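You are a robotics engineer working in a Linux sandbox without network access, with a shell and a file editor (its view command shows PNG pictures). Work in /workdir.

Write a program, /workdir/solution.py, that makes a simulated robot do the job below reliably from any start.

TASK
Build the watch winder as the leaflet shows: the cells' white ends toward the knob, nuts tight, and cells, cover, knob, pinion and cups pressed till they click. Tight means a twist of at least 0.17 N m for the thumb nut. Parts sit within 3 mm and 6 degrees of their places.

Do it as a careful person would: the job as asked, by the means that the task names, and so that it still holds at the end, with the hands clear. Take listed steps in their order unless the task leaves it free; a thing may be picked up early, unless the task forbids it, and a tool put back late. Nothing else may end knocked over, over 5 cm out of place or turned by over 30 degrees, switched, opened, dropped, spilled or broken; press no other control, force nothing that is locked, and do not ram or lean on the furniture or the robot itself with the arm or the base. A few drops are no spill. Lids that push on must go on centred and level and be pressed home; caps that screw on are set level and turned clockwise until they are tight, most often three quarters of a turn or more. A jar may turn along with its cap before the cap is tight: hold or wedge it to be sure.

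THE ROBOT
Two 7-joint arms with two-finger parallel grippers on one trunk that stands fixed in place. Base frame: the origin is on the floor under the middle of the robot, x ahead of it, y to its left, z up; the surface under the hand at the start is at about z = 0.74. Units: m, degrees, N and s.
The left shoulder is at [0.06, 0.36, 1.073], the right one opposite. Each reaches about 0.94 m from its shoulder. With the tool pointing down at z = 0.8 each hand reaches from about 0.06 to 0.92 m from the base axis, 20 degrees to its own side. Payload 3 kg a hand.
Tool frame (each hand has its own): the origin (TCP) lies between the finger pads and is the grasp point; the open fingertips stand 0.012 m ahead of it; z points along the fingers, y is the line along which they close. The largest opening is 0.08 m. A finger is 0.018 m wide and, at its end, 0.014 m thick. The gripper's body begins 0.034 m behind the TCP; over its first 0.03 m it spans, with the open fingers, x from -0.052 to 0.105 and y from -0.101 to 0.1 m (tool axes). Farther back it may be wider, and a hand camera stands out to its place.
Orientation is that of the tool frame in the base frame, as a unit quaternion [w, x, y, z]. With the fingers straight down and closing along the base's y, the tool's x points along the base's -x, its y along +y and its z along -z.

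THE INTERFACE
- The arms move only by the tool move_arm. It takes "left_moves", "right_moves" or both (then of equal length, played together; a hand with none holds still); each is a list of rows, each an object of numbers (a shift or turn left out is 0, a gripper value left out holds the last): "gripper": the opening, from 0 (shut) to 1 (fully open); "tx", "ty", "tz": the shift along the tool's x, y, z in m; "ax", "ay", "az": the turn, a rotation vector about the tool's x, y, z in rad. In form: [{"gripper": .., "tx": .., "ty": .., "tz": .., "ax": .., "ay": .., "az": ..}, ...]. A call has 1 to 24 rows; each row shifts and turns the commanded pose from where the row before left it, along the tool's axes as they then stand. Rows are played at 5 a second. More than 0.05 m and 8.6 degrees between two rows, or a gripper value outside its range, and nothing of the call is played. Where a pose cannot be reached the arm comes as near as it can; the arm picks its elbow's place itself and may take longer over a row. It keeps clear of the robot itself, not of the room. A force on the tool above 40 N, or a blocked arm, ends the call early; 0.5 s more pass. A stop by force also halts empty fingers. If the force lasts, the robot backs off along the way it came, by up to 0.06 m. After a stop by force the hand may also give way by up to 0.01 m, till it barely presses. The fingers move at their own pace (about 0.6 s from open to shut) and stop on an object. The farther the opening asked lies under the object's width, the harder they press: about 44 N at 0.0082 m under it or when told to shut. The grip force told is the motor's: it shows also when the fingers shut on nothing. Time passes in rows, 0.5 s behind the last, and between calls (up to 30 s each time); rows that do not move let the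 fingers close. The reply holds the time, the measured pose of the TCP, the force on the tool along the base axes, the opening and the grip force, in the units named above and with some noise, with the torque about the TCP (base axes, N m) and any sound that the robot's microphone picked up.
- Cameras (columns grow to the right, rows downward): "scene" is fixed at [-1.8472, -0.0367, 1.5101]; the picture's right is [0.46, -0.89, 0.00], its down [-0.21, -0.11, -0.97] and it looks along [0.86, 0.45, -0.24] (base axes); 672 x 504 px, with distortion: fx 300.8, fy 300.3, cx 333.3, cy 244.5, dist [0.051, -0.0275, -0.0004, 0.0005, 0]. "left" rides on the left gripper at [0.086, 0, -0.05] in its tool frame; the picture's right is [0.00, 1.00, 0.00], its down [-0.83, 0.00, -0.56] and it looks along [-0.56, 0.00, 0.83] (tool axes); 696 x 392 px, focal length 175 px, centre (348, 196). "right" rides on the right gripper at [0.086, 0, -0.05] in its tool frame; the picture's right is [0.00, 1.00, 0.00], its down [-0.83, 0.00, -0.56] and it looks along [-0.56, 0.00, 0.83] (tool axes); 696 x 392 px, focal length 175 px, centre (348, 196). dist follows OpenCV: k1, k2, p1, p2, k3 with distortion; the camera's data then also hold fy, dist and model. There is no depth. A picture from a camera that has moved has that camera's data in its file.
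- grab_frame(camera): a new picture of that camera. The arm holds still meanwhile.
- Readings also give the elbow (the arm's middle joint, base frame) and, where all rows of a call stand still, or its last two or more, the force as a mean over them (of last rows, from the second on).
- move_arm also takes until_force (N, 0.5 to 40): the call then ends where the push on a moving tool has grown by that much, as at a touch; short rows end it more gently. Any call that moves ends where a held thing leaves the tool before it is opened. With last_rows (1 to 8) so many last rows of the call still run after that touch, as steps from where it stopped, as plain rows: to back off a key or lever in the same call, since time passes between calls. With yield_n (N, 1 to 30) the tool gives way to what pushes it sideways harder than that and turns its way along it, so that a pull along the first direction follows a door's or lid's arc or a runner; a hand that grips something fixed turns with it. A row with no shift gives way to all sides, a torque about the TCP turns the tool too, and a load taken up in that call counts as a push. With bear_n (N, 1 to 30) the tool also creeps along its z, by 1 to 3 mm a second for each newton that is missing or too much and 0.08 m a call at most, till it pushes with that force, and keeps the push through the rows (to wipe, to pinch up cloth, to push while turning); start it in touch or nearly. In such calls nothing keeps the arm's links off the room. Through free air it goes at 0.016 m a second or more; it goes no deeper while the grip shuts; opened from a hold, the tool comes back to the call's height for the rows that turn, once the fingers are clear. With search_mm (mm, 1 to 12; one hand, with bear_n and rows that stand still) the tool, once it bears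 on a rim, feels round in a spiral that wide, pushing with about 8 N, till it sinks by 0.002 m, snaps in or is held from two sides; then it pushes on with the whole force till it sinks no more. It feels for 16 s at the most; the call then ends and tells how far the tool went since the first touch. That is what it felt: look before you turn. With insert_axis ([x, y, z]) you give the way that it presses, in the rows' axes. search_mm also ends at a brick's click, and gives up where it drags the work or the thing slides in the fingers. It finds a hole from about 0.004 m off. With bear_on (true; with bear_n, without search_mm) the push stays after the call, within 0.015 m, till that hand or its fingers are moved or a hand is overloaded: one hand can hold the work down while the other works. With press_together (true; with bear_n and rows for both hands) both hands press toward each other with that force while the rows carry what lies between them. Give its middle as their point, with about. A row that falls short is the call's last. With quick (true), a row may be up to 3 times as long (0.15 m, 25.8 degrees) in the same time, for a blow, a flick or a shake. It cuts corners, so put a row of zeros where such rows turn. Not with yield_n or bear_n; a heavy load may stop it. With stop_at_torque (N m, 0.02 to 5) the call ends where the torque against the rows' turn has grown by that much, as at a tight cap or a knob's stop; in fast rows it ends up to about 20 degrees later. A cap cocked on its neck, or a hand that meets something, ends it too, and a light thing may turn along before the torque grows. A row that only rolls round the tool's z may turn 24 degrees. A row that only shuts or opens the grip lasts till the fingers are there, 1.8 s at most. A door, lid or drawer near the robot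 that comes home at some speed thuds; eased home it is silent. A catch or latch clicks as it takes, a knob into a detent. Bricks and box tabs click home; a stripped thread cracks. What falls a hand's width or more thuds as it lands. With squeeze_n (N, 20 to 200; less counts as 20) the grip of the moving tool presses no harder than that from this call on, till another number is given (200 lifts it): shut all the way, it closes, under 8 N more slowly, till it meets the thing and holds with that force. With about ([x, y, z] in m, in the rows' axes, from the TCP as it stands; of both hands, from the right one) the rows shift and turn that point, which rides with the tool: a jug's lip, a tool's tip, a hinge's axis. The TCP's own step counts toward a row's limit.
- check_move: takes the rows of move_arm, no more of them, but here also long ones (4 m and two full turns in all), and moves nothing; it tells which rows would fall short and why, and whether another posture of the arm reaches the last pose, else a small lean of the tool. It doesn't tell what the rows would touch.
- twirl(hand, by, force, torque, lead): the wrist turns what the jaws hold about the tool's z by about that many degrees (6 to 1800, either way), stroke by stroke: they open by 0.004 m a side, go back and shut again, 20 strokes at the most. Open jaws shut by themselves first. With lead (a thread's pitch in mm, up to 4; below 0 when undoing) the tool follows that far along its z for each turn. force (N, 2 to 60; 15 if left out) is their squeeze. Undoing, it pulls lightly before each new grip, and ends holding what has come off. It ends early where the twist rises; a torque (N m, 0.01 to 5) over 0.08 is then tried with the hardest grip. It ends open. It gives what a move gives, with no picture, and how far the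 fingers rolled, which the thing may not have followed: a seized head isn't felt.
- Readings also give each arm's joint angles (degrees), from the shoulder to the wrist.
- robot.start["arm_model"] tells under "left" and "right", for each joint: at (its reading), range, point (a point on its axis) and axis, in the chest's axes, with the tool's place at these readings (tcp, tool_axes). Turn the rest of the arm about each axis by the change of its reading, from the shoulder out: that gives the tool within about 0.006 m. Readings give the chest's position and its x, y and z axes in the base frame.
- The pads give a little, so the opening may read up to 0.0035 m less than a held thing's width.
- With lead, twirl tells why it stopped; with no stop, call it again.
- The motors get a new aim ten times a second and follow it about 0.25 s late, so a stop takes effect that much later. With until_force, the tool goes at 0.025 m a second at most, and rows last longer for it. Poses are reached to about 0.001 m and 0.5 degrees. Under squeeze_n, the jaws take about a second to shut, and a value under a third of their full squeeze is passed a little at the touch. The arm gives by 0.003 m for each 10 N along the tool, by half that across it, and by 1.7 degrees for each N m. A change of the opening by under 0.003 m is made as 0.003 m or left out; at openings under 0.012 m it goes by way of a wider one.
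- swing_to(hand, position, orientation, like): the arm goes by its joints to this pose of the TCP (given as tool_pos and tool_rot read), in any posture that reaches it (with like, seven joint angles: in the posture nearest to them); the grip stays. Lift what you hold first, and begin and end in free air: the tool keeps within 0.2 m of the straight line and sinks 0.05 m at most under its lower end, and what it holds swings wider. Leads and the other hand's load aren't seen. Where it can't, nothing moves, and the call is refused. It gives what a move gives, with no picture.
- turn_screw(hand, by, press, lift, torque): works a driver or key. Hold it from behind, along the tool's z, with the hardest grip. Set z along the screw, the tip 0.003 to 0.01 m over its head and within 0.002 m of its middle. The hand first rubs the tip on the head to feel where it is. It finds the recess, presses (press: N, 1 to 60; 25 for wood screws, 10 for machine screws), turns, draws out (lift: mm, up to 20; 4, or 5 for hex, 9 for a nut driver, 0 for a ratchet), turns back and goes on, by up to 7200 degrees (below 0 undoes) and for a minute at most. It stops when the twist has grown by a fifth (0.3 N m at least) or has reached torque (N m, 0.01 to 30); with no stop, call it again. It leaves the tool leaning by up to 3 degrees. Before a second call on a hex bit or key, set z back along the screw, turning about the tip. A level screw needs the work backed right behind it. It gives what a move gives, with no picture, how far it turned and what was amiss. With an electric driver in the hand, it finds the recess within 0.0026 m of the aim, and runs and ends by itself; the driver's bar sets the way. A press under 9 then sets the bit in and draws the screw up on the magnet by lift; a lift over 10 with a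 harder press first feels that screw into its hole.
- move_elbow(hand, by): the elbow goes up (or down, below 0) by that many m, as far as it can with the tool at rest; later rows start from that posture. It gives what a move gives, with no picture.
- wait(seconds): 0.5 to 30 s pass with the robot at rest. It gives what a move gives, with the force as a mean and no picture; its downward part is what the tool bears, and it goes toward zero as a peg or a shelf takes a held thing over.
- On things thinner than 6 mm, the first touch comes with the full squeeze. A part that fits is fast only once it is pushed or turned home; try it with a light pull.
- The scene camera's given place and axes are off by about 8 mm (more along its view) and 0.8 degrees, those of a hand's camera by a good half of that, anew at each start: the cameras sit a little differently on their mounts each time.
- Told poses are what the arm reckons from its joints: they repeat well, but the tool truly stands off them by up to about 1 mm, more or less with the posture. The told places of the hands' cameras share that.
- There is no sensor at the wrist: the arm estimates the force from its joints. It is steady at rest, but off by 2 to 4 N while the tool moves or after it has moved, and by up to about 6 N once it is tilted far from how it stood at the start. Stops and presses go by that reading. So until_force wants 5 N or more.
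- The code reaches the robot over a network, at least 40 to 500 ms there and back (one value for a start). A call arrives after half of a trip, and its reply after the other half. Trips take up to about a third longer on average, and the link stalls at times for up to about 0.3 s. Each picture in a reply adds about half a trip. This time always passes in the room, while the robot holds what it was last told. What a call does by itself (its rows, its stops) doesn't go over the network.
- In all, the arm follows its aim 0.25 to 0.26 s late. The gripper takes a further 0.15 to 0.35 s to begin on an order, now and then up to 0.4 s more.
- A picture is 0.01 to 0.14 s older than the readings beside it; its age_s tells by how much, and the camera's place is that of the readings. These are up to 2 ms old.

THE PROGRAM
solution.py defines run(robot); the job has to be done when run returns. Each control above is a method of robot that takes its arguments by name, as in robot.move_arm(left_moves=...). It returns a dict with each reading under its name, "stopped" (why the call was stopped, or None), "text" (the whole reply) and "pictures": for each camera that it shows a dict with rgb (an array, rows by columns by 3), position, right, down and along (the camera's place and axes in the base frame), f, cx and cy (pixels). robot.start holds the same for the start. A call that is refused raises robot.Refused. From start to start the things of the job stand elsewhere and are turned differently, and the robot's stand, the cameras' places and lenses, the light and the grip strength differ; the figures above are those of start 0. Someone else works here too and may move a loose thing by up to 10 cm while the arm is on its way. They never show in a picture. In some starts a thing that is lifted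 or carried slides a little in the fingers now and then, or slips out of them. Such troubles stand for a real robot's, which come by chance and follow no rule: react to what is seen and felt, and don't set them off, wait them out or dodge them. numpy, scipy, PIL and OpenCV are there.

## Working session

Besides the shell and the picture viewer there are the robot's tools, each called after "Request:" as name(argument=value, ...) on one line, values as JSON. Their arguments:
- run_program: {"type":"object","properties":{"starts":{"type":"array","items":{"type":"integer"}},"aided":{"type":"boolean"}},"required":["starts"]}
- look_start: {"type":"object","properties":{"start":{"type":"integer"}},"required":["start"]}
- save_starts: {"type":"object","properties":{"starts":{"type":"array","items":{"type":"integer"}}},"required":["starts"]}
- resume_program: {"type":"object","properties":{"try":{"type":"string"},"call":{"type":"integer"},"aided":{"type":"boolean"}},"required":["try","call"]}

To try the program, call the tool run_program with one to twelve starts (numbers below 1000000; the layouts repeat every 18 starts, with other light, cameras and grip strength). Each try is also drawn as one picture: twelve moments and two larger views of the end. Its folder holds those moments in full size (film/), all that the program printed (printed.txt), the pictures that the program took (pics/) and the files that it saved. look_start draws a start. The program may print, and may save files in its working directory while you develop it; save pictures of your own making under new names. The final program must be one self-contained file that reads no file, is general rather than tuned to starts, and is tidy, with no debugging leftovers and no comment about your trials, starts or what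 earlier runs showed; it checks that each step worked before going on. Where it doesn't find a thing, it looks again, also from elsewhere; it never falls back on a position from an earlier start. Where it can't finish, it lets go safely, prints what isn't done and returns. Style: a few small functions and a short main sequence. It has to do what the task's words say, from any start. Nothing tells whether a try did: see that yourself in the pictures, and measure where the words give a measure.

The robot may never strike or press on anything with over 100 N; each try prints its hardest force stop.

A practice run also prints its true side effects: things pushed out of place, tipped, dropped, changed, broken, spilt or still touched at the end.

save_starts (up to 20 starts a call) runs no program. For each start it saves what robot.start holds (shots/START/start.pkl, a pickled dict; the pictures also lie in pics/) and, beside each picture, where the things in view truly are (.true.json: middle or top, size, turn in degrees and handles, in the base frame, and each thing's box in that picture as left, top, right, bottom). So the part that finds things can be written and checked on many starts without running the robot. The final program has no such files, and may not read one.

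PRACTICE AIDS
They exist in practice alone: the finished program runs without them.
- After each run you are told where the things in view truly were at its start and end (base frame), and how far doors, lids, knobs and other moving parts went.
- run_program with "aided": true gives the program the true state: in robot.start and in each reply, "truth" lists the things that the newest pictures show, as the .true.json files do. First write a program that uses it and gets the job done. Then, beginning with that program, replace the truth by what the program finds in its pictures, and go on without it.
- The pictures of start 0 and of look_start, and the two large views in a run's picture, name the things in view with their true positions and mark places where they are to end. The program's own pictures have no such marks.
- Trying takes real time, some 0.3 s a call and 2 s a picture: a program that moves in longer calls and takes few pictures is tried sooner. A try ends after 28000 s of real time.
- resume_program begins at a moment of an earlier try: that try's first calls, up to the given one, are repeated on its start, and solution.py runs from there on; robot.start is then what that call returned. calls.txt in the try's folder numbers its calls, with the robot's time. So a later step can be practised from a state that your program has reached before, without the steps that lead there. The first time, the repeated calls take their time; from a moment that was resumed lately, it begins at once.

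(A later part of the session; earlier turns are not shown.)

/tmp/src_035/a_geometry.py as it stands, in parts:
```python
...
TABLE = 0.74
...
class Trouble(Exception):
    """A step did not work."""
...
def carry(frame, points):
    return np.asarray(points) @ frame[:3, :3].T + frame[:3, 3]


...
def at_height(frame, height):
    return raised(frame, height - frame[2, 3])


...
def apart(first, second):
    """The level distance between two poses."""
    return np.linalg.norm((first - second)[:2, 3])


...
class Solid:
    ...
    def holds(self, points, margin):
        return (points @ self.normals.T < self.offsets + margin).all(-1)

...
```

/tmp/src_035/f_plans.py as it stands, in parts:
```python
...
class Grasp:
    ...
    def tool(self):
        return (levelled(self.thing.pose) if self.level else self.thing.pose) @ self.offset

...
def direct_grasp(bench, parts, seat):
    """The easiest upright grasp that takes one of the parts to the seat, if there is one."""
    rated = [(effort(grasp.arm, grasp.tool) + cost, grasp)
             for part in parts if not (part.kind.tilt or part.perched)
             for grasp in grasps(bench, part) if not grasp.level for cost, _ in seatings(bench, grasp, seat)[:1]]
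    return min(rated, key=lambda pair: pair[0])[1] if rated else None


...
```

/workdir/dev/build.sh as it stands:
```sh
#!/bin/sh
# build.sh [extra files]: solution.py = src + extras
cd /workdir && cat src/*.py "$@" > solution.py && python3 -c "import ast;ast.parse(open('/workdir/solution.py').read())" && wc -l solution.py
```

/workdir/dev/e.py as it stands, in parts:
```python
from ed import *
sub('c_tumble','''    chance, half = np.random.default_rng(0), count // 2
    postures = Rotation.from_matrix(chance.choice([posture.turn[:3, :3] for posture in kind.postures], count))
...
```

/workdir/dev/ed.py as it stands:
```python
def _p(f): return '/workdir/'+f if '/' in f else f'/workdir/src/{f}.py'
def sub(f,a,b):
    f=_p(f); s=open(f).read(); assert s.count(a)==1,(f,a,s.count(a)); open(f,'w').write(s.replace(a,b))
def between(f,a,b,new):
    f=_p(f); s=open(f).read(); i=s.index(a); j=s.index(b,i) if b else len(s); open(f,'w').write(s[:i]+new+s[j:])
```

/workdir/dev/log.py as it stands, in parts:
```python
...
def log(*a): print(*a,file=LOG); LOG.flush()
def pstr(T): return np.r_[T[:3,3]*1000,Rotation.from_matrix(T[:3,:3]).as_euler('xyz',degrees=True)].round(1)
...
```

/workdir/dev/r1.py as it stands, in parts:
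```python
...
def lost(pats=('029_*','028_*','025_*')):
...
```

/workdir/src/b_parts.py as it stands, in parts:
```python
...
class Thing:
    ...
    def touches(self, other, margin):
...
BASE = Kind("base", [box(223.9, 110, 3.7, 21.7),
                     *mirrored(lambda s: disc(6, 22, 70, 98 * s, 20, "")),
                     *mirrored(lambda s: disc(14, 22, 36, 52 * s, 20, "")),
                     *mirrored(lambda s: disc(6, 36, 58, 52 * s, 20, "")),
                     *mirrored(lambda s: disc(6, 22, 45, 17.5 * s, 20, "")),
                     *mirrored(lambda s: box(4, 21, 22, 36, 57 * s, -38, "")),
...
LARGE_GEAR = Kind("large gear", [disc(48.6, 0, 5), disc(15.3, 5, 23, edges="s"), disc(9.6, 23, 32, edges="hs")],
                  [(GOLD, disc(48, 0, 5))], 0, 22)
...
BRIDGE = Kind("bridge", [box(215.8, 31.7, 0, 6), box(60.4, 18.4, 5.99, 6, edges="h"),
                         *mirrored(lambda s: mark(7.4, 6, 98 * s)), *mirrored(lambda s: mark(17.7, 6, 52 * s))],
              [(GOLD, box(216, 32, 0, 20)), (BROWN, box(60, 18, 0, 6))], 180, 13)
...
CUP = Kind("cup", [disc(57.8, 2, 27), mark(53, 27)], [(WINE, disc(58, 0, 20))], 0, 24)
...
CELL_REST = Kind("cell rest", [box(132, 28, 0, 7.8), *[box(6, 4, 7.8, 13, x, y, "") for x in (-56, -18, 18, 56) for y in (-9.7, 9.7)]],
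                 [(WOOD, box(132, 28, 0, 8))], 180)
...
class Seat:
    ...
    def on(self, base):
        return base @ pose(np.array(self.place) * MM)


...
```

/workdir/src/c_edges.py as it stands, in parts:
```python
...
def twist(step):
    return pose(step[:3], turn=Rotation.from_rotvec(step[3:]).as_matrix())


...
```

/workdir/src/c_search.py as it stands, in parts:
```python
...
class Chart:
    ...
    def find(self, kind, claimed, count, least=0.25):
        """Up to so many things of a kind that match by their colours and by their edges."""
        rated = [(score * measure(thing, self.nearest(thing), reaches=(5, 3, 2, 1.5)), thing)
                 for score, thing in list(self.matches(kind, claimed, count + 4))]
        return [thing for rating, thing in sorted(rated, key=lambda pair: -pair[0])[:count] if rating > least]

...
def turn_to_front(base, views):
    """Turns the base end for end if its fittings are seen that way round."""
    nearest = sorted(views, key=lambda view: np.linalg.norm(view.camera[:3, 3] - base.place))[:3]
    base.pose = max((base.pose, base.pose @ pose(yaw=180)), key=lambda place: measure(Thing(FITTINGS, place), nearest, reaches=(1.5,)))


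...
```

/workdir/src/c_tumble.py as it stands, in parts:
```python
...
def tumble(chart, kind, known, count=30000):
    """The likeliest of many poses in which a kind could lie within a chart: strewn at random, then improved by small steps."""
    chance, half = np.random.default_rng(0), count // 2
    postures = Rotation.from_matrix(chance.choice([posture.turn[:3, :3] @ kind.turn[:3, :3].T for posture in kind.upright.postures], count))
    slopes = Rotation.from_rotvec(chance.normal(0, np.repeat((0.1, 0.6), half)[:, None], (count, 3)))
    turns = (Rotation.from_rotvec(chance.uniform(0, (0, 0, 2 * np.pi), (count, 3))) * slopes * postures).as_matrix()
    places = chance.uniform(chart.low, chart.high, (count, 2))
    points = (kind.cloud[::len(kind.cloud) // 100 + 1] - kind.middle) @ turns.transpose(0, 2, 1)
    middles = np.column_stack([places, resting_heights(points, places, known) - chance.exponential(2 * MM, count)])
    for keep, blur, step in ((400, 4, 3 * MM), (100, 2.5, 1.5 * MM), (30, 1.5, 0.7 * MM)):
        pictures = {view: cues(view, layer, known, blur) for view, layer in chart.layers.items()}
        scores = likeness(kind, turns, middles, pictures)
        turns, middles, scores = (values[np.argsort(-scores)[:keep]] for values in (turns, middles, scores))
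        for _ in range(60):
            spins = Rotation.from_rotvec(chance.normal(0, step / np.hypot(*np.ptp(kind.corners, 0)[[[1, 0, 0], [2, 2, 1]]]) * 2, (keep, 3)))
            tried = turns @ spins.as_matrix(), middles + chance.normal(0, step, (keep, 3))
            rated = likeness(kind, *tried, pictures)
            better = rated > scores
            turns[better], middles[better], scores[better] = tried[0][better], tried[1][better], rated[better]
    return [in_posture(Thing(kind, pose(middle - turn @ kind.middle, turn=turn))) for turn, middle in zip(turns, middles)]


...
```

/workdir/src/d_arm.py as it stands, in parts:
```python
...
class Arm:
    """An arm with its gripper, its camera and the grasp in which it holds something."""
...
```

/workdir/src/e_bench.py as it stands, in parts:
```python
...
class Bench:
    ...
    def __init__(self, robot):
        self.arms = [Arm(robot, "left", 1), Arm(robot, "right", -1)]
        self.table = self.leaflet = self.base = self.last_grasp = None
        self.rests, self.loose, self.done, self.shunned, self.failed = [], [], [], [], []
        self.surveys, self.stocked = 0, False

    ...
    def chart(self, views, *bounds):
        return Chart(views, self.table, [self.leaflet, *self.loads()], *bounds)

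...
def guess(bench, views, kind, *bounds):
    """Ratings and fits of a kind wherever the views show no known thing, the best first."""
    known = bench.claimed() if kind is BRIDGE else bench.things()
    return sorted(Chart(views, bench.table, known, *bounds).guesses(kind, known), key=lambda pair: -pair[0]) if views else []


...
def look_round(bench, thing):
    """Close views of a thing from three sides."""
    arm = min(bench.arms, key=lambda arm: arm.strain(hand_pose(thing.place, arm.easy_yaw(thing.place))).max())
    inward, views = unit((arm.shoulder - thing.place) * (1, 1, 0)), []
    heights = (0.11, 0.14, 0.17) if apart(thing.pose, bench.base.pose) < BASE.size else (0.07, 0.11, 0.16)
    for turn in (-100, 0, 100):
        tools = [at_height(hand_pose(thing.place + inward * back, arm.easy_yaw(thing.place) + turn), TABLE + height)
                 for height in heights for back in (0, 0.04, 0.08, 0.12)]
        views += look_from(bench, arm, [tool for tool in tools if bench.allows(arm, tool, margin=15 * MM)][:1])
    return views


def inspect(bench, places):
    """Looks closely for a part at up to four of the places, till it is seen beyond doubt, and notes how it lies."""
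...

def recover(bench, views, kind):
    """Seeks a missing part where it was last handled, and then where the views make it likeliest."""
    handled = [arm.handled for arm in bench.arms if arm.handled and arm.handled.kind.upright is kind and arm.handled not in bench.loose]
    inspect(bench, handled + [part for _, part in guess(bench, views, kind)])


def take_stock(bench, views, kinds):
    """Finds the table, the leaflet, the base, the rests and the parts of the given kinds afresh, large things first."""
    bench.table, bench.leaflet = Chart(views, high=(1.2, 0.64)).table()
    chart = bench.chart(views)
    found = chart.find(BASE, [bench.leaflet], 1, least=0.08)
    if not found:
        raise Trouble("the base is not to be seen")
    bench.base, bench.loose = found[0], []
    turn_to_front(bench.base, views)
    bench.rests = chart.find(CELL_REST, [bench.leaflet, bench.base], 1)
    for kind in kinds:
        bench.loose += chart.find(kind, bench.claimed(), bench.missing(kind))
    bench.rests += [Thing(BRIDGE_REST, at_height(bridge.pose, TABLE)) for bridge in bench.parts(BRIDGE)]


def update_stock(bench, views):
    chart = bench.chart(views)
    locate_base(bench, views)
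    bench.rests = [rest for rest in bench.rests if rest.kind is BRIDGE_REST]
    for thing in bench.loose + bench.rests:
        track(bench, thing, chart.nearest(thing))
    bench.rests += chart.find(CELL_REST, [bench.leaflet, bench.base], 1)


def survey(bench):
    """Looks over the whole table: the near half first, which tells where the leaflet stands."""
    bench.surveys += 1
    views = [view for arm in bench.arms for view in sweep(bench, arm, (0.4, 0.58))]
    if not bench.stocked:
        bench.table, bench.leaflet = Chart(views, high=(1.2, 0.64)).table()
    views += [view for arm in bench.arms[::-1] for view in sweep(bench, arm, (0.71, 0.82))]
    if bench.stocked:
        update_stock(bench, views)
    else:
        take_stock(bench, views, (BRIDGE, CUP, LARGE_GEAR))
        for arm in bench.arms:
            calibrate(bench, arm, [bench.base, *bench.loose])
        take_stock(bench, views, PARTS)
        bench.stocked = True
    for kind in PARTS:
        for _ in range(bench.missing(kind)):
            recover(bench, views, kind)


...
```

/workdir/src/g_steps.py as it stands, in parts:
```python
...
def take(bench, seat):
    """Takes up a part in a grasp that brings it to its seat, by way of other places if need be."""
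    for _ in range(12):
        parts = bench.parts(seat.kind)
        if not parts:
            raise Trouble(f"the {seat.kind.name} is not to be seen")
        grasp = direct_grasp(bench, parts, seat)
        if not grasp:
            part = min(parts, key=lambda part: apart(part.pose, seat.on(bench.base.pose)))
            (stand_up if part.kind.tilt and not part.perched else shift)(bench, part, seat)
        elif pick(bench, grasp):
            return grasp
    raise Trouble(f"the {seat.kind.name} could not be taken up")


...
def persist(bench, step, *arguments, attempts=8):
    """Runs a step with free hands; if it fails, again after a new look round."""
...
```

```bash
cd /workdir/dev; python3 - <<'E'
from ed import *
sub('e_bench','''    bench.base, bench.loose = found[0], []
    turn_to_front(bench.base, views)
    bench.rests = chart.find(CELL_REST, [bench.leaflet, bench.base], 1)
    for kind in kinds:
''','''    bench.base, bench.loose = found[0], chart.find(BRIDGE, [bench.leaflet, *found], 1)
    turn_to_front(bench.base, views)
    bench.rests = chart.find(CELL_REST, [bench.leaflet, bench.base, *bench.loose], 1)
    for kind in filter(bench.missing, kinds):
''')
sub('e_bench','take_stock(bench, views, (BRIDGE, CUP, LARGE_GEAR))','take_stock(bench, views, (CUP, LARGE_GEAR))')
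sub('e_bench','the base, the rests and the parts of the given kinds afresh, large things first','the base, the bridge, the rests and the parts of the given kinds afresh')
sub('e_bench','bench.rests += chart.find(CELL_REST, [bench.leaflet, bench.base], 1)','bench.rests += chart.find(CELL_REST, [bench.leaflet, bench.base, *bench.rests], 1)')
between('e_bench','def recover','def take_stock','''def recover(bench, views, kind):
    """Seeks a missing part where such a one was last handled, and then where the views make it likeliest."""
    bench.lost += [arm.handled for arm in bench.arms if arm.handled and arm.handled not in bench.loose + bench.lost]
    places = [thing for thing in bench.lost[::-1] if thing.kind.upright is kind]
    inspect(bench, places[:2] + [part for _, part in guess(bench, views, kind)])


''')
sub('e_bench','self.shunned, self.failed = [], [], [], [], []','self.lost, self.shunned, self.failed = [], [], [], [], [], []')
sub('e_bench','for turn in (-100, 0, 100):','for turn in np.array((-100, 0, 100)) + 20 * (bench.surveys % 3 - 1):')
between('g_steps','        grasp = direct_grasp(bench, parts, seat)\n','        elif pick','''        part = min(parts, key=lambda part: apart(part.pose, seat.on(bench.base.pose)) - part.perched)
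        grasp = not part.perched and direct_grasp(bench, parts, seat)
        if not grasp:
            (stand_up if part.kind.tilt and not part.perched else shift)(bench, part, seat)
''')
sub('c_tumble','np.random.default_rng(0)','np.random.default_rng()')
E
cat > x9.py <<'E'

# ======== development: deliberate drops over the base
DROP=dict(p=globals().get('PDROP',0.2),armed=False,grasp=None,rng=None,count={})
_play=Arm.play
def _play2(self,rows,**o):
    g=self.grasp; b=DEV['bench']; k=len(b.done)
    if DROP['rng'] is None: DROP['rng']=np.random.default_rng(int(self.robot.start['left_tool_pos'][0]*1e4)+globals().get('SEED',0))
    if g and g is not DROP['grasp']:
        DROP['grasp']=g; DROP['armed']=DROP['rng'].random()<DROP['p']*(0.5 if k<4 else 1) and not DROP['count'].get(k)
    if g and DROP['armed'] and b.last_grasp is g and not o:
        T=self.tool.copy(); ok=[]
        for i,r in enumerate(rows):
            T=T@twist(np.array([r.get(a,0) for a in('tx','ty','tz','ax','ay','az')]))
            load=Thing(g.thing.kind,at_height(T@np.linalg.inv(g.offset),TABLE+0.005))
            if load.touches(b.base,0.005) or BASE.solids[0].holds(carry(np.linalg.inv(b.base.pose),load.place),0.01): ok.append(i)
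        if ok:
            i=max(0,int(DROP['rng'].choice(ok))-1); DROP['armed']=False; DROP['count'][k]=1
            rows=[dict(r) for r in rows[:i+3]]; rows[i]['gripper']=min(1,(self.opening+0.006)/0.08)
            self.grasp=None; _play(self,rows); self.handled=Thing(g.thing.kind,self.tool@np.linalg.inv(g.offset)); log('  FAKE left the tool',g.thing.kind.name,pstr(self.handled.pose),'in base',pstr(np.linalg.inv(b.base.pose)@self.handled.pose))
            raise Trouble(f'the {g.thing.kind.name} was dropped')
    return _play(self,rows,**o)
Arm.play=_play2
persist.__kwdefaults__['attempts']=5
E
cd /workdir; dev/build.sh dev/log.py dev/x9.py; cd dev; export OMP_NUM_THREADS=1 OPENBLAS_NUM_THREADS=1; timeout 500 python3 r4.py 035
```

```text
1741 solution.py
035_start100 miss [] bad [('cup', 200)] notruth 3 rests 2 dmount 0.00 0.00 19s
035_start101 miss [] bad [] notruth 0 rests 2 dmount 0.00 0.00 20s
035_start102 miss [] bad [('thumb nut', 205)] notruth 5 rests 2 dmount 0.00 0.00 21s
035_start103 miss [] bad [('thumb nut', 73)] notruth 5 rests 2 dmount 0.00 0.00 21s
035_start104 miss [] bad [('thumb nut', 231)] notruth 3 rests 2 dmount 0.01 0.00 20s
035_start105 miss [] bad [] notruth 3 rests 2 dmount 0.00 0.00 19s
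035_start106 miss [] bad [('thumb nut', 270)] notruth 5 rests 2 dmount 0.01 0.00 17s
035_start107 miss [] bad [] notruth 2 rests 2 dmount 0.00 0.00 17s
035_start108 miss [] bad [('cup', 237)] notruth 2 rests 2 dmount 0.00 0.00 19s
035_start109 miss [] bad [('thumb nut', 263)] notruth 5 rests 2 dmount 0.01 0.00 18s
035_start110 miss [] bad [('bridge', 6)] notruth 2 rests 2 dmount 0.01 0.00 19s
035_start111 miss [] bad [] notruth 2 rests 2 dmount 0.00 0.00 18s
```

Request:
run_program(starts=[112,113,114,115,116,117,118,119,120,121,122,123], aided=true)

```text
start 112: the program ran to its end; ended at 1744 s after 893 calls; force stops 0; side effects: none; picture: runs/036_start112/film.png
truly, at the start (base frame, m): winder base middle [0.724, -0.105, 0.775], turned -163.0 degrees; motor middle [0.7, 0.18, 0.759], turned 72.0 degrees; small gear middle [0.693, 0.017, 0.747], turned -67.0 degrees; large gear middle [0.59, 0.374, 0.756], turned -88.0 degrees; spacer middle [0.783, 0.133, 0.754], turned 71.0 degrees; small gear middle [0.724, 0.347, 0.747], turned -160.0 degrees; large gear middle [0.498, 0.249, 0.756], turned 73.0 degrees; spacer middle [0.837, 0.043, 0.754], turned -107.0 degrees; brass bridge middle [0.54, -0.099, 0.757], turned -97.0 degrees; gold watch middle [0.512, -0.421, 0.758], turned 178.0 degrees; silver watch middle [0.786, -0.345, 0.758], turned 159.0 degrees; cell middle [0.656, 0.229, 0.747], turned -157.0 degrees; cell middle [0.485, 0.144, 0.747], turned -116.0 degrees; cell cover middle [0.592, 0.228, 0.75], turned -85.0 degrees; red pinion middle [0.615, 0.125, 0.747], turned 62.0 degrees; thumb nut middle [0.873, -0.295, 0.747], turned -128.0 degrees
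truly, at the end (base frame, m): winder base middle [0.707, -0.144, 0.775], turned 177.0 degrees; motor middle [0.705, -0.164, 0.767], turned -3.0 degrees; small gear middle [0.688, -0.163, 0.783], turned -146.0 degrees; large gear middle [0.757, -0.166, 0.792], turned 150.0 degrees; spacer middle [0.619, -0.142, 0.776], turned 124.0 degrees; small gear middle [0.724, -0.165, 0.783], turned 79.0 degrees; large gear middle [0.653, -0.162, 0.792], turned -38.0 degrees; spacer middle [0.837, 0.043, 0.754], turned -107.0 degrees; brass bridge middle [0.54, -0.099, 0.757], turned -97.0 degrees; gold watch middle [0.512, -0.421, 0.758], turned 178.0 degrees; silver watch middle [0.786, -0.345, 0.758], turned 159.0 degrees; cell cover middle [0.708, -0.106, 0.773], turned 177.0 degrees; red pinion middle [0.705, -0.164, 0.782], turned -31.0 degrees; thumb nut middle [0.873, -0.295, 0.747], turned -128.0 degrees; watch cup middle [0.591, -0.435, 0.754], turned -93.0 degrees; thumb nut middle [0.732, -0.252, 0.747], turned 178.0 degrees
Attempt 1: the spacer was dropped.
Attempt 2: no hand can bring the spacer nearer.
Attempt 3: no hand can bring the spacer nearer.
Attempt 4: no hand can bring the spacer nearer.
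Attempt 5: no hand can bring the spacer nearer.
Stopped: the attempts are used up. Not fitted: spacer, spacer, bridge, thumb nut, thumb nut, cup, cup, gold watch, silver watch.

start 113: the program ran to its end; ended at 3037 s after 1409 calls; force stops 0; side effects: winder cup1 on the floor; picture: runs/036_start113/film.png
truly, at the start (base frame, m): winder base middle [0.647, -0.077, 0.775], turned -88.0 degrees; motor middle [0.638, 0.248, 0.759], turned 71.0 degrees; small gear middle [0.776, 0.329, 0.747], turned -106.0 degrees; large gear middle [0.852, 0.325, 0.756], turned 80.0 degrees; spacer middle [0.712, 0.189, 0.754], turned -54.0 degrees; small gear middle [0.694, 0.335, 0.747], turned -126.0 degrees; large gear middle [0.562, 0.42, 0.756], turned -94.0 degrees; spacer middle [0.482, 0.121, 0.754], turned 20.0 degrees; brass bridge middle [0.492, -0.032, 0.757], turned -90.0 degrees; gold watch middle [0.755, -0.515, 0.758], turned -32.0 degrees; silver watch middle [0.785, -0.408, 0.758], turned -35.0 degrees; cell middle [0.769, 0.075, 0.747], turned -45.0 degrees; cell middle [0.807, -0.149, 0.747], turned 47.0 degrees; cell cover middle [0.532, 0.295, 0.75], turned -112.0 degrees; red pinion middle [0.775, -0.068, 0.747], turned 105.0 degrees; thumb nut middle [0.635, -0.307, 0.747], turned -63.0 degrees
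truly, at the end (base frame, m): winder base middle [0.646, -0.078, 0.775], turned -88.0 degrees; motor middle [0.666, -0.077, 0.767], turned 92.0 degrees; large gear middle [0.664, -0.025, 0.792], turned 37.0 degrees; spacer middle [0.663, 0.02, 0.776], turned -81.0 degrees; large gear middle [0.668, -0.13, 0.792], turned -136.0 degrees; spacer middle [0.67, -0.176, 0.776], turned 21.0 degrees; brass bridge middle [0.667, -0.077, 0.794], turned -88.0 degrees; gold watch middle [0.755, -0.515, 0.758], turned -32.0 degrees; silver watch middle [0.785, -0.408, 0.758], turned -35.0 degrees; cell cover middle [0.608, -0.079, 0.773], turned -88.0 degrees; thumb nut middle [0.67, -0.175, 0.803], turned -35.0 degrees; watch cup middle [0.668, -0.13, 0.813], turned -130.0 degrees; thumb nut middle [0.663, 0.021, 0.803], turned -39.0 degrees; speed knob middle [0.611, -0.165, 0.77], turned 116.0 degrees
Attempt 1: the knob slipped out of the fingers.
Attempt 1: the cup was dropped.
Attempt 2: the fingers did not close on the cup.
Attempt 1: the cup is not to be seen.
Attempt 2: the cup is not to be seen.
Attempt 3: the cup is not to be seen.
Attempt 4: the cup is not to be seen.
Attempt 5: the cup is not to be seen.
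Stopped: the attempts are used up. Not fitted: cup, gold watch, silver watch.

start 114: the program ran to its end; ended at 3099 s after 1722 calls; force stops 0; side effects: none; picture: runs/036_start114/film.png
truly, at the start (base frame, m): winder base middle [0.677, -0.019, 0.775], turned -89.0 degrees; motor middle [0.49, -0.18, 0.759], turned 2.0 degrees; small gear middle [0.822, 0.022, 0.747], turned 164.0 degrees; large gear middle [0.783, -0.041, 0.756], turned -2.0 degrees; spacer middle [0.811, 0.277, 0.754], turned 6.0 degrees; small gear middle [0.498, 0.275, 0.747], turned -96.0 degrees; large gear middle [0.665, 0.285, 0.756], turned 58.0 degrees; spacer middle [0.585, 0.162, 0.754], turned -145.0 degrees; brass bridge middle [0.531, -0.016, 0.757], turned -87.0 degrees; gold watch middle [0.722, -0.247, 0.758], turned 170.0 degrees; silver watch middle [0.831, -0.291, 0.758], turned 132.0 degrees; cell middle [0.651, 0.445, 0.747], turned 35.0 degrees; cell middle [0.529, 0.402, 0.747], turned 51.0 degrees; cell cover middle [0.772, 0.183, 0.75], turned -112.0 degrees; red pinion middle [0.797, 0.089, 0.747], turned -67.0 degrees; thumb nut middle [0.588, -0.385, 0.747], turned -112.0 degrees
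truly, at the end (base frame, m): winder base middle [0.677, -0.019, 0.775], turned -89.0 degrees; motor middle [0.697, -0.019, 0.767], turned 91.0 degrees; small gear middle [0.696, -0.001, 0.783], turned 148.0 degrees; large gear middle [0.696, 0.033, 0.792], turned -61.0 degrees; spacer middle [0.695, 0.079, 0.776], turned -38.0 degrees; small gear middle [0.697, -0.037, 0.783], turned -124.0 degrees; large gear middle [0.698, -0.071, 0.792], turned 18.0 degrees; spacer middle [0.699, -0.117, 0.776], turned -143.0 degrees; brass bridge middle [0.697, -0.018, 0.794], turned -89.0 degrees; gold watch middle [0.696, 0.032, 0.83], turned -89.0 degrees; silver watch middle [0.698, -0.071, 0.83], turned -88.0 degrees; cell cover middle [0.639, -0.02, 0.773], turned -89.0 degrees; red pinion middle [0.697, -0.019, 0.782], turned -40.0 degrees; thumb nut middle [0.698, -0.117, 0.803], turned -89.0 degrees; watch cup middle [0.698, -0.071, 0.813], turned -104.0 degrees; thumb nut middle [0.695, 0.079, 0.803], turned -48.0 degrees
Attempt 1: the cell was dropped.
Attempt 1: the cover was dropped.
Attempt 1: the bridge was dropped.
Attempt 2: the bridge could not be taken up.
The watch winder is built.

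start 115: the program ran to its end; ended at 926 s after 539 calls; force stops 0; side effects: none; picture: runs/036_start115/film.png
truly, at the start (base frame, m): winder base middle [0.784, 0.02, 0.775], turned -17.0 degrees; motor middle [0.726, 0.281, 0.759], turned -29.0 degrees; small gear middle [0.546, 0.116, 0.747], turned -156.0 degrees; large gear middle [0.552, 0.262, 0.756], turned 46.0 degrees; spacer middle [0.68, 0.276, 0.754], turned 95.0 degrees; small gear middle [0.624, 0.253, 0.747], turned 15.0 degrees; large gear middle [0.703, 0.155, 0.756], turned 44.0 degrees; spacer middle [0.728, 0.22, 0.754], turned -11.0 degrees; brass bridge middle [0.614, -0.073, 0.757], turned -89.0 degrees; gold watch middle [0.711, -0.188, 0.758], turned 140.0 degrees; silver watch middle [0.693, -0.324, 0.758], turned -39.0 degrees; cell middle [0.895, 0.394, 0.747], turned 177.0 degrees; cell middle [0.542, 0.049, 0.747], turned 171.0 degrees; cell cover middle [0.598, 0.397, 0.75], turned -81.0 degrees; red pinion middle [0.527, 0.201, 0.747], turned -79.0 degrees; thumb nut middle [0.565, -0.511, 0.747], turned -157.0 degrees
truly, at the end (base frame, m): winder base middle [0.715, 0.058, 0.775], turned -69.0 degrees; motor middle [0.734, 0.065, 0.767], turned -69.0 degrees; small gear middle [0.62, 0.102, 0.747], turned -148.0 degrees; large gear middle [0.552, 0.262, 0.756], turned 46.0 degrees; spacer middle [0.68, 0.276, 0.754], turned 95.0 degrees; small gear middle [0.74, 0.048, 0.783], turned 5.0 degrees; large gear middle [0.81, 0.216, 0.756], turned 46.0 degrees; spacer middle [0.728, 0.22, 0.754], turned -11.0 degrees; brass bridge middle [0.614, -0.073, 0.757], turned -89.0 degrees; gold watch middle [0.711, -0.188, 0.758], turned 140.0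 degrees; silver watch middle [0.693, -0.324, 0.758], turned -39.0 degrees; cell cover middle [0.68, 0.044, 0.773], turned -69.0 degrees; red pinion middle [0.734, 0.065, 0.782], turned -87.0 degrees; thumb nut middle [0.565, -0.511, 0.747], turned -157.0 degrees; watch cup middle [0.809, -0.137, 0.754], turned -34.0 degrees; thumb nut middle [0.837, -0.339, 0.747], turned 121.0 degrees
Attempt 1: the small gear was dropped.
Attempt 2: no hand can bring the small gear nearer.
Attempt 3: no hand can bring the small gear nearer.
Attempt 4: no hand can bring the small gear nearer.
Attempt 5: no hand can bring the small gear nearer.
Stopped: the attempts are used up. Not fitted: small gear, large gear, large gear, spacer, spacer, bridge, thumb nut, thumb nut, cup, cup, gold watch, silver watch.

start 116: the program ran to its end; ended at 2217 s after 991 calls; force stops 0; side effects: none; picture: runs/036_start116/film.png
truly, at the start (base frame, m): winder base middle [0.567, -0.13, 0.775], turned -95.0 degrees; motor middle [0.396, 0.296, 0.759], turned -134.0 degrees; small gear middle [0.73, 0.408, 0.747], turned 84.0 degrees; large gear middle [0.576, 0.092, 0.756], turned 43.0 degrees; spacer middle [0.527, 0.158, 0.754], turned 14.0 degrees; small gear middle [0.595, 0.277, 0.747], turned -152.0 degrees; large gear middle [0.52, 0.264, 0.756], turned 98.0 degrees; spacer middle [0.519, 0.195, 0.754], turned 131.0 degrees; brass bridge middle [0.444, -0.1, 0.757], turned -95.0 degrees; gold watch middle [0.704, -0.083, 0.758], turned -138.0 degrees; silver watch middle [0.537, -0.323, 0.758], turned -53.0 degrees; cell middle [0.673, 0.103, 0.747], turned 39.0 degrees; cell middle [0.692, 0.04, 0.747], turned 13.0 degrees; cell cover middle [0.455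, 0.295, 0.75], turned -90.0 degrees; red pinion middle [0.626, 0.15, 0.747], turned -20.0 degrees; thumb nut middle [0.386, 0.023, 0.747], turned -164.0 degrees
truly, at the end (base frame, m): winder base middle [0.567, -0.13, 0.775], turned -94.0 degrees; motor middle [0.587, -0.132, 0.767], turned 86.0 degrees; small gear middle [0.589, -0.114, 0.783], turned 34.0 degrees; large gear middle [0.583, -0.184, 0.792], turned 48.0 degrees; spacer middle [0.56, -0.075, 0.776], turned 12.0 degrees; small gear middle [0.586, -0.15, 0.783], turned 173.0 degrees; large gear middle [0.591, -0.08, 0.792], turned 58.0 degrees; spacer middle [0.519, 0.195, 0.754], turned 131.0 degrees; brass bridge middle [0.444, -0.1, 0.757], turned -95.0 degrees; gold watch middle [0.705, -0.083, 0.758], turned -139.0 degrees; silver watch middle [0.537, -0.323, 0.758], turned -53.0 degrees; cell cover middle [0.529, -0.127, 0.773], turned -94.0 degrees; red pinion middle [0.587, -0.132, 0.782], turned -52.0 degrees; thumb nut middle [0.386, 0.023, 0.747], turned -164.0 degrees; watch cup middle [0.495, -0.427, 0.754], turned 113.0 degrees; thumb nut middle [0.452, -0.283, 0.747], turned 42.0 degrees
Attempt 1: the cell was dropped.
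Attempt 1: the motor was dropped.
Attempt 1: the large gear slipped out of the fingers.
Attempt 1: the spacer was dropped.
Attempt 2: no hand can bring the spacer nearer.
Attempt 3: no hand can bring the spacer nearer.
Attempt 4: no hand can bring the spacer nearer.
Attempt 5: no hand can bring the spacer nearer.
Stopped: the attempts are used up. Not fitted: spacer, spacer, bridge, thumb nut, thumb nut, cup, cup, gold watch, silver watch.

start 117: the program ran to its end; ended at 2582 s after 1515 calls; force stops 1, the hardest at 40 N; side effects: none; picture: runs/036_start117/film.png
truly, at the start (base frame, m): winder base middle [0.625, -0.181, 0.775], turned -102.0 degrees; motor middle [0.525, 0.181, 0.759], turned -46.0 degrees; small gear middle [0.341, 0.07, 0.747], turned -110.0 degrees; large gear middle [0.593, 0.149, 0.756], turned -114.0 degrees; spacer middle [0.564, 0.024, 0.754], turned -140.0 degrees; small gear middle [0.598, -0.028, 0.747], turned -153.0 degrees; large gear middle [0.665, 0.058, 0.756], turned -41.0 degrees; spacer middle [0.583, 0.277, 0.754], turned -2.0 degrees; brass bridge middle [0.362, -0.108, 0.757], turned -91.0 degrees; gold watch middle [0.457, -0.49, 0.758], turned 11.0 degrees; silver watch middle [0.556, -0.461, 0.758], turned -127.0 degrees; cell middle [0.729, 0.209, 0.747], turned -44.0 degrees; cell middle [0.449, 0.093, 0.747], turned 98.0 degrees; cell cover middle [0.391, 0.256, 0.75], turned -132.0 degrees; red pinion middle [0.501, -0.079, 0.747], turned -16.0 degrees; thumb nut middle [0.346, -0.525, 0.747], turned 179.0 degrees
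truly, at the end (base frame, m): winder base middle [0.613, -0.182, 0.775], turned -92.0 degrees; motor middle [0.633, -0.183, 0.767], turned -92.0 degrees; large gear middle [0.636, -0.131, 0.792], turned -116.0 degrees; spacer middle [0.629, -0.281, 0.776], turned 130.0 degrees; large gear middle [0.631, -0.235, 0.792], turned -18.0 degrees; spacer middle [0.638, -0.085, 0.776], turned -35.0 degrees; brass bridge middle [0.634, -0.183, 0.794], turned -92.0 degrees; gold watch middle [0.636, -0.131, 0.83], turned -92.0 degrees; silver watch middle [0.426, -0.242, 0.758], turned -41.0 degrees; cell cover middle [0.575, -0.18, 0.773], turned -93.0 degrees; thumb nut middle [0.638, -0.085, 0.803], turned -125.0 degrees; watch cup middle [0.636, -0.131, 0.813], turned -129.0 degrees; thumb nut middle [0.629, -0.281, 0.803], turned 155.0 degrees; watch cup middle [0.631, -0.235, 0.813], turned -23.0 degrees; speed knob middle [0.572, -0.266, 0.77], turned -87.0 degrees
Attempt 1: the knob was dropped.
Attempt 1: the large gear was dropped.
Attempt 1: the spacer was dropped.
Attempt 1: the silver watch was dropped.
Attempt 2: the silver watch is not to be seen.
Attempt 3: the silver watch is not where it was.
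Attempt 4: the silver watch is not to be seen.
Attempt 5: the silver watch is not to be seen.
Stopped: the attempts are used up. Not fitted: silver watch.

start 118: the program ran to its end; ended at 1555 s after 845 calls; force stops 0; side effects: none; picture: runs/036_start118/film.png
truly, at the start (base frame, m): winder base middle [0.525, -0.13, 0.775], turned -90.0 degrees; motor middle [0.44, 0.158, 0.759], turned -88.0 degrees; small gear middle [0.679, 0.021, 0.747], turned 136.0 degrees; spacer middle [0.329, 0.324, 0.754], turned 169.0 degrees; small gear middle [0.436, 0.236, 0.747], turned 153.0 degrees; large gear middle [0.563, 0.089, 0.756], turned 127.0 degrees; spacer middle [0.687, -0.107, 0.754], turned 174.0 degrees; brass bridge middle [0.357, -0.199, 0.757], turned -102.0 degrees; gold watch middle [0.544, -0.446, 0.758], turned 170.0 degrees; silver watch middle [0.548, -0.311, 0.758], turned -26.0 degrees; cell middle [0.519, 0.236, 0.747], turned -172.0 degrees; cell middle [0.486, 0.074, 0.747], turned 102.0 degrees; cell cover middle [0.632, 0.282, 0.75], turned 18.0 degrees; red pinion middle [0.413, 0.003, 0.747], turned -63.0 degrees; thumb nut middle [0.433, -0.099, 0.747], turned 167.0 degrees; watch cup middle [0.664, -0.381, 0.754], turned 113.0 degrees
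truly, at the end (base frame, m): winder base middle [0.524, -0.132, 0.775], turned -91.0 degrees; motor middle [0.544, -0.132, 0.767], turned 89.0 degrees; small gear middle [0.544, -0.15, 0.783], turned -162.0 degrees; large gear middle [0.547, 0.01, 0.753], turned -11.0 degrees; small gear middle [0.544, -0.114, 0.783], turned 138.0 degrees; large gear middle [0.543, -0.183, 0.792], turned 127.0 degrees; spacer middle [0.687, -0.107, 0.754], turned 174.0 degrees; brass bridge middle [0.357, -0.199, 0.757], turned -102.0 degrees; gold watch middle [0.544, -0.446, 0.758], turned 170.0 degrees; silver watch middle [0.548, -0.311, 0.758], turned -26.0 degrees; cell cover middle [0.486, -0.131, 0.773], turned -90.0 degrees; red pinion middle [0.544, -0.132, 0.782], turned -63.0 degrees; thumb nut middle [0.433, -0.099, 0.747], turned 167.0 degrees; watch cup middle [0.664, -0.381, 0.754], turned 113.0 degrees; thumb nut middle [0.461, -0.345, 0.747], turned -149.0 degrees; watch cup middle [0.701, -0.185, 0.754], turned -96.0 degrees
Attempt 1: the motor was dropped.
Attempt 1: the large gear was dropped.
Attempt 2: the fingers did not close on the large gear.
Attempt 3: the fingers did not close on the large gear.
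Attempt 4: the fingers did not close on the large gear.
Attempt 5: the fingers did not close on the large gear.
Stopped: the attempts are used up. Not fitted: large gear, spacer, spacer, bridge, thumb nut, thumb nut, cup, cup, gold watch, silver watch.

start 119: the program ran to its end; ended at 2685 s after 1288 calls; force stops 1, the hardest at 66 N; side effects: none; picture: runs/036_start119/film.png
truly, at the start (base frame, m): winder base middle [0.632, -0.061, 0.775], turned -83.0 degrees; motor middle [0.694, 0.097, 0.759], turned -108.0 degrees; small gear middle [0.505, 0.017, 0.747], turned -132.0 degrees; large gear middle [0.372, 0.189, 0.756], turned 99.0 degrees; spacer middle [0.511, 0.337, 0.754], turned -23.0 degrees; small gear middle [0.533, 0.179, 0.747], turned 24.0 degrees; large gear middle [0.469, 0.281, 0.756], turned 98.0 degrees; spacer middle [0.399, 0.262, 0.754], turned 174.0 degrees; brass bridge middle [0.416, -0.102, 0.757], turned -68.0 degrees; gold watch middle [0.523, -0.372, 0.758], turned -49.0 degrees; silver watch middle [0.632, -0.337, 0.758], turned -143.0 degrees; cell middle [0.685, 0.159, 0.747], turned -4.0 degrees; cell middle [0.531, -0.121, 0.747], turned 73.0 degrees; cell cover middle [0.635, 0.34, 0.75], turned 65.0 degrees; red pinion middle [0.583, 0.166, 0.747], turned 126.0 degrees; thumb nut middle [0.377, -0.544, 0.747], turned -171.0 degrees
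truly, at the end (base frame, m): winder base middle [0.629, -0.061, 0.775], turned -83.0 degrees; motor middle [0.65, -0.059, 0.767], turned -83.0 degrees; small gear middle [0.647, -0.041, 0.783], turned 106.0 degrees; large gear middle [0.643, -0.007, 0.792], turned -146.0 degrees; spacer middle [0.638, 0.038, 0.776], turned -64.0 degrees; small gear middle [0.651, -0.077, 0.782], turned 33.0 degrees; large gear middle [0.655, -0.111, 0.792], turned 74.0 degrees; spacer middle [0.661, -0.156, 0.776], turned 175.0 degrees; brass bridge middle [0.622, -0.062, 0.765], turned -83.0 degrees; gold watch middle [0.523, -0.372, 0.758], turned -49.0 degrees; silver watch middle [0.632, -0.337, 0.758], turned -143.0 degrees; cell cover middle [0.592, -0.066, 0.773], turned 97.0 degrees; red pinion middle [0.65, -0.059, 0.782], turned 111.0 degrees; thumb nut middle [0.377, -0.544, 0.747], turned -171.0 degrees; watch cup middle [0.691, -0.239, 0.754], turned 3.0 degrees; thumb nut middle [0.405, -0.279, 0.747], turned 121.0 degrees
Attempt 1: the pinion was dropped.
Attempt 1: the small gear was dropped.
Attempt 2: the fingers did not close on the small gear.
Attempt 3: the fingers did not close on the small gear.
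Attempt 1: the large gear was dropped.
Attempt 1: the bridge was dropped.
Attempt 2: no hand can bring the bridge nearer.
Attempt 3: no hand can bring the bridge nearer.
Attempt 4: no hand can bring the bridge nearer.
Attempt 5: no hand can bring the bridge nearer.
Stopped: the attempts are used up. Not fitted: bridge, thumb nut, thumb nut, cup, cup, gold watch, silver watch.

start 120: the program ran to its end; ended at 2906 s after 1620 calls; force stops 0; side effects: none; picture: runs/036_start120/film.png
truly, at the start (base frame, m): winder base middle [0.664, -0.072, 0.775], turned 95.0 degrees; motor middle [0.827, -0.029, 0.759], turned 68.0 degrees; small gear middle [0.552, 0.035, 0.747], turned -84.0 degrees; large gear middle [0.852, 0.223, 0.756], turned -151.0 degrees; spacer middle [0.6, 0.351, 0.754], turned 81.0 degrees; small gear middle [0.72, 0.26, 0.747], turned -26.0 degrees; large gear middle [0.796, 0.406, 0.756], turned -58.0 degrees; spacer middle [0.641, 0.44, 0.754], turned -98.0 degrees; brass bridge middle [0.495, -0.095, 0.757], turned -89.0 degrees; gold watch middle [0.488, -0.256, 0.758], turned -92.0 degrees; silver watch middle [0.692, -0.318, 0.758], turned -136.0 degrees; cell middle [0.642, 0.156, 0.747], turned 91.0 degrees; cell middle [0.705, 0.207, 0.747], turned 175.0 degrees; cell cover middle [0.579, 0.287, 0.75], turned -25.0 degrees; red pinion middle [0.49, 0.093, 0.747], turned 21.0 degrees; thumb nut middle [0.792, -0.416, 0.747], turned 140.0 degrees
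truly, at the end (base frame, m): winder base middle [0.663, -0.072, 0.775], turned 96.0 degrees; motor middle [0.644, -0.074, 0.767], turned 96.0 degrees; small gear middle [0.642, -0.056, 0.783], turned -109.0 degrees; large gear middle [0.649, -0.126, 0.792], turned -162.0 degrees; spacer middle [0.634, 0.023, 0.776], turned 45.0 degrees; small gear middle [0.646, -0.092, 0.783], turned 34.0 degrees; large gear middle [0.639, -0.022, 0.792], turned -99.0 degrees; spacer middle [0.654, -0.172, 0.776], turned -124.0 degrees; brass bridge middle [0.644, -0.074, 0.794], turned -84.0 degrees; gold watch middle [0.649, -0.127, 0.83], turned 93.0 degrees; silver watch middle [0.639, -0.022, 0.83], turned 96.0 degrees; cell cover middle [0.701, -0.068, 0.773], turned -84.0 degrees; red pinion middle [0.644, -0.074, 0.782], turned 26.0 degrees; thumb nut middle [0.653, -0.172, 0.803], turned 171.0 degrees; watch cup middle [0.639, -0.022, 0.813], turned 34.0 degrees; thumb nut middle [0.634, 0.023, 0.803], turned 131.0 degrees
Attempt 1: the small gear was dropped.
Attempt 2: no hand can bring the small gear nearer.
Attempt 1: the large gear was dropped.
Attempt 1: the cup was dropped.
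Attempt 1: the silver watch was dropped.
Attempt 2: the silver watch is not to be seen.
Attempt 3: the silver watch is not to be seen.
The watch winder is built.

start 121: the program ran to its end; ended at 1449 s after 814 calls; force stops 0; side effects: none; picture: runs/036_start121/film.png
truly, at the start (base frame, m): winder base middle [0.761, 0.02, 0.775], turned -33.0 degrees; motor middle [0.822, -0.131, 0.759], turned 77.0 degrees; small gear middle [0.737, 0.351, 0.747], turned -116.0 degrees; large gear middle [0.765, 0.25, 0.756], turned -41.0 degrees; spacer middle [0.807, 0.173, 0.754], turned 85.0 degrees; small gear middle [0.67, 0.432, 0.747], turned 112.0 degrees; large gear middle [0.885, 0.385, 0.756], turned -111.0 degrees; spacer middle [0.856, 0.224, 0.754], turned 45.0 degrees; brass bridge middle [0.585, -0.019, 0.757], turned -88.0 degrees; gold watch middle [0.786, -0.282, 0.758], turned 130.0 degrees; silver watch middle [0.892, -0.198, 0.758], turned 99.0 degrees; cell middle [0.549, 0.329, 0.747], turned -70.0 degrees; cell middle [0.677, 0.233, 0.747], turned -121.0 degrees; cell cover middle [0.789, 0.496, 0.75], turned 27.0 degrees; red pinion middle [0.529, 0.211, 0.747], turned 158.0 degrees; thumb nut middle [0.615, -0.157, 0.747], turned -73.0 degrees
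truly, at the end (base frame, m): winder base middle [0.703, 0.023, 0.775], turned -61.0 degrees; motor middle [0.721, 0.032, 0.767], turned -61.0 degrees; small gear middle [0.712, 0.048, 0.783], turned -130.0 degrees; large gear middle [0.825, -0.043, 0.753], turned 178.0 degrees; spacer middle [0.807, 0.173, 0.754], turned 85.0 degrees; small gear middle [0.729, 0.017, 0.783], turned 97.0 degrees; large gear middle [0.885, 0.385, 0.756], turned -111.0 degrees; spacer middle [0.856, 0.224, 0.754], turned 45.0 degrees; brass bridge middle [0.585, -0.019, 0.757], turned -88.0 degrees; cell cover middle [0.67, 0.004, 0.773], turned -61.0 degrees; red pinion middle [0.721, 0.032, 0.782], turned 158.0 degrees; thumb nut middle [0.615, -0.157, 0.747], turned -73.0 degrees; watch cup middle [0.892, -0.346, 0.754], turned 76.0 degrees; thumb nut middle [0.641, -0.224, 0.747], turned -13.0 degrees; watch cup middle [0.626, -0.356, 0.754], turned 50.0 degrees; speed knob middle [0.712, -0.071, 0.77], turned 61.0 degrees
Attempt 1: the cover was dropped.
Attempt 1: the motor was dropped.
Attempt 1: the large gear was dropped.
Attempt 2: no hand can bring the large gear nearer.
Attempt 3: no hand can bring the large gear nearer.
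Attempt 4: no hand can bring the large gear nearer.
Attempt 5: no hand can bring the large gear nearer.
Stopped: the attempts are used up. Not fitted: large gear, large gear, spacer, spacer, bridge, thumb nut, thumb nut, cup, cup, gold watch, silver watch.

start 122: the program ran to its end; ended at 2549 s after 1494 calls; force stops 0; side effects: none; picture: runs/036_start122/film.png
truly, at the start (base frame, m): winder base middle [0.71, 0.005, 0.775], turned -88.0 degrees; motor middle [0.607, 0.374, 0.759], turned 110.0 degrees; small gear middle [0.666, 0.502, 0.747], turned 20.0 degrees; large gear middle [0.83, 0.179, 0.756], turned 76.0 degrees; spacer middle [0.748, 0.285, 0.754], turned 83.0 degrees; small gear middle [0.814, 0.123, 0.747], turned -162.0 degrees; large gear middle [0.881, 0.052, 0.756], turned 146.0 degrees; spacer middle [0.578, 0.479, 0.754], turned 63.0 degrees; brass bridge middle [0.577, 0.044, 0.757], turned -101.0 degrees; gold watch middle [0.883, -0.165, 0.758], turned 174.0 degrees; silver watch middle [0.783, -0.214, 0.758], turned -50.0 degrees; cell middle [0.894, 0.306, 0.747], turned -121.0 degrees; cell middle [0.543, 0.354, 0.747], turned 17.0 degrees; cell cover middle [0.706, 0.374, 0.75], turned 158.0 degrees; red pinion middle [0.82, 0.31, 0.747], turned 71.0 degrees; thumb nut middle [0.734, -0.319, 0.747], turned 5.0 degrees
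truly, at the end (base frame, m): winder base middle [0.709, 0.005, 0.775], turned -88.0 degrees; motor middle [0.729, 0.006, 0.767], turned 92.0 degrees; small gear middle [0.73, -0.012, 0.783], turned -37.0 degrees; large gear middle [0.728, 0.058, 0.792], turned 89.0 degrees; spacer middle [0.732, -0.092, 0.776], turned 89.0 degrees; large gear middle [0.731, -0.046, 0.792], turned -7.0 degrees; spacer middle [0.725, 0.104, 0.776], turned 5.0 degrees; brass bridge middle [0.73, 0.005, 0.794], turned -88.0 degrees; gold watch middle [0.728, 0.058, 0.83], turned -88.0 degrees; silver watch middle [0.731, -0.046, 0.83], turned -88.0 degrees; cell cover middle [0.671, 0.004, 0.773], turned 92.0 degrees; red pinion middle [0.729, 0.006, 0.782], turned 28.0 degrees; thumb nut middle [0.726, 0.104, 0.803], turned 19.0 degrees; watch cup middle [0.728, 0.058, 0.813], turned 2.0 degrees; thumb nut middle [0.733, -0.092, 0.803], turned -83.0 degrees; watch cup middle [0.731, -0.046, 0.813], turned -35.0 degrees
Attempt 1: the small gear was dropped.
Attempt 1: the large gear met something on its way down.
Attempt 2: the large gear was dropped.
Attempt 3: the fingers did not close on the large gear.
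Attempt 1: the bridge was dropped.
The watch winder is built.

start 123: the program ran to its end; ended at 775 s after 437 calls; force stops 0; side effects: none; picture: runs/036_start123/film.png
truly, at the start (base frame, m): winder base middle [0.617, 0.059, 0.775], turned -5.0 degrees; motor middle [0.611, 0.173, 0.759], turned 124.0 degrees; small gear middle [0.487, 0.289, 0.747], turned 20.0 degrees; large gear middle [0.737, 0.334, 0.756], turned 151.0 degrees; spacer middle [0.727, 0.167, 0.754], turned -23.0 degrees; small gear middle [0.661, 0.244, 0.747], turned 99.0 degrees; large gear middle [0.661, 0.472, 0.756], turned 25.0 degrees; spacer middle [0.407, 0.288, 0.754], turned -171.0 degrees; brass bridge middle [0.397, 0.001, 0.757], turned -86.0 degrees; gold watch middle [0.629, -0.102, 0.758], turned -119.0 degrees; silver watch middle [0.692, -0.402, 0.758], turned 46.0 degrees; cell middle [0.686, 0.186, 0.747], turned 75.0 degrees; cell middle [0.552, 0.217, 0.747], turned -28.0 degrees; cell cover middle [0.512, 0.404, 0.75], turned 38.0 degrees; red pinion middle [0.49, 0.188, 0.747], turned 64.0 degrees; thumb nut middle [0.452, -0.26, 0.747], turned 93.0 degrees
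truly, at the end (base frame, m): winder base middle [0.617, 0.059, 0.775], turned -5.0 degrees; motor middle [0.619, 0.079, 0.767], turned 174.0 degrees; small gear middle [0.487, 0.289, 0.747], turned 20.0 degrees; large gear middle [0.737, 0.334, 0.756], turned 151.0 degrees; spacer middle [0.727, 0.167, 0.754], turned -23.0 degrees; small gear middle [0.661, 0.244, 0.747], turned 99.0 degrees; large gear middle [0.661, 0.472, 0.756], turned 25.0 degrees; spacer middle [0.407, 0.288, 0.754], turned -171.0 degrees; brass bridge middle [0.397, 0.001, 0.757], turned -86.0 degrees; gold watch middle [0.629, -0.102, 0.758], turned -119.0 degrees; silver watch middle [0.692, -0.402, 0.758], turned 46.0 degrees; cell cover middle [0.613, 0.021, 0.773], turned -5.0 degrees; red pinion middle [0.566, 0.128, 0.747], turned 96.0 degrees; thumb nut middle [0.452, -0.26, 0.747], turned 93.0 degrees; watch cup middle [0.594, -0.476, 0.754], turned 88.0 degrees; thumb nut middle [0.451, -0.328, 0.747], turned 88.0 degrees
Attempt 1: the pinion was dropped.
Attempt 2: no hand can bring the pinion nearer.
Attempt 3: no hand can bring the pinion nearer.
Attempt 4: no hand can bring the pinion nearer.
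Attempt 5: no hand can bring the pinion nearer.
Stopped: the attempts are used up. Not fitted: pinion, small gear, small gear, large gear, large gear, spacer, spacer, bridge, thumb nut, thumb nut, cup, cup, gold watch, silver watch.
```

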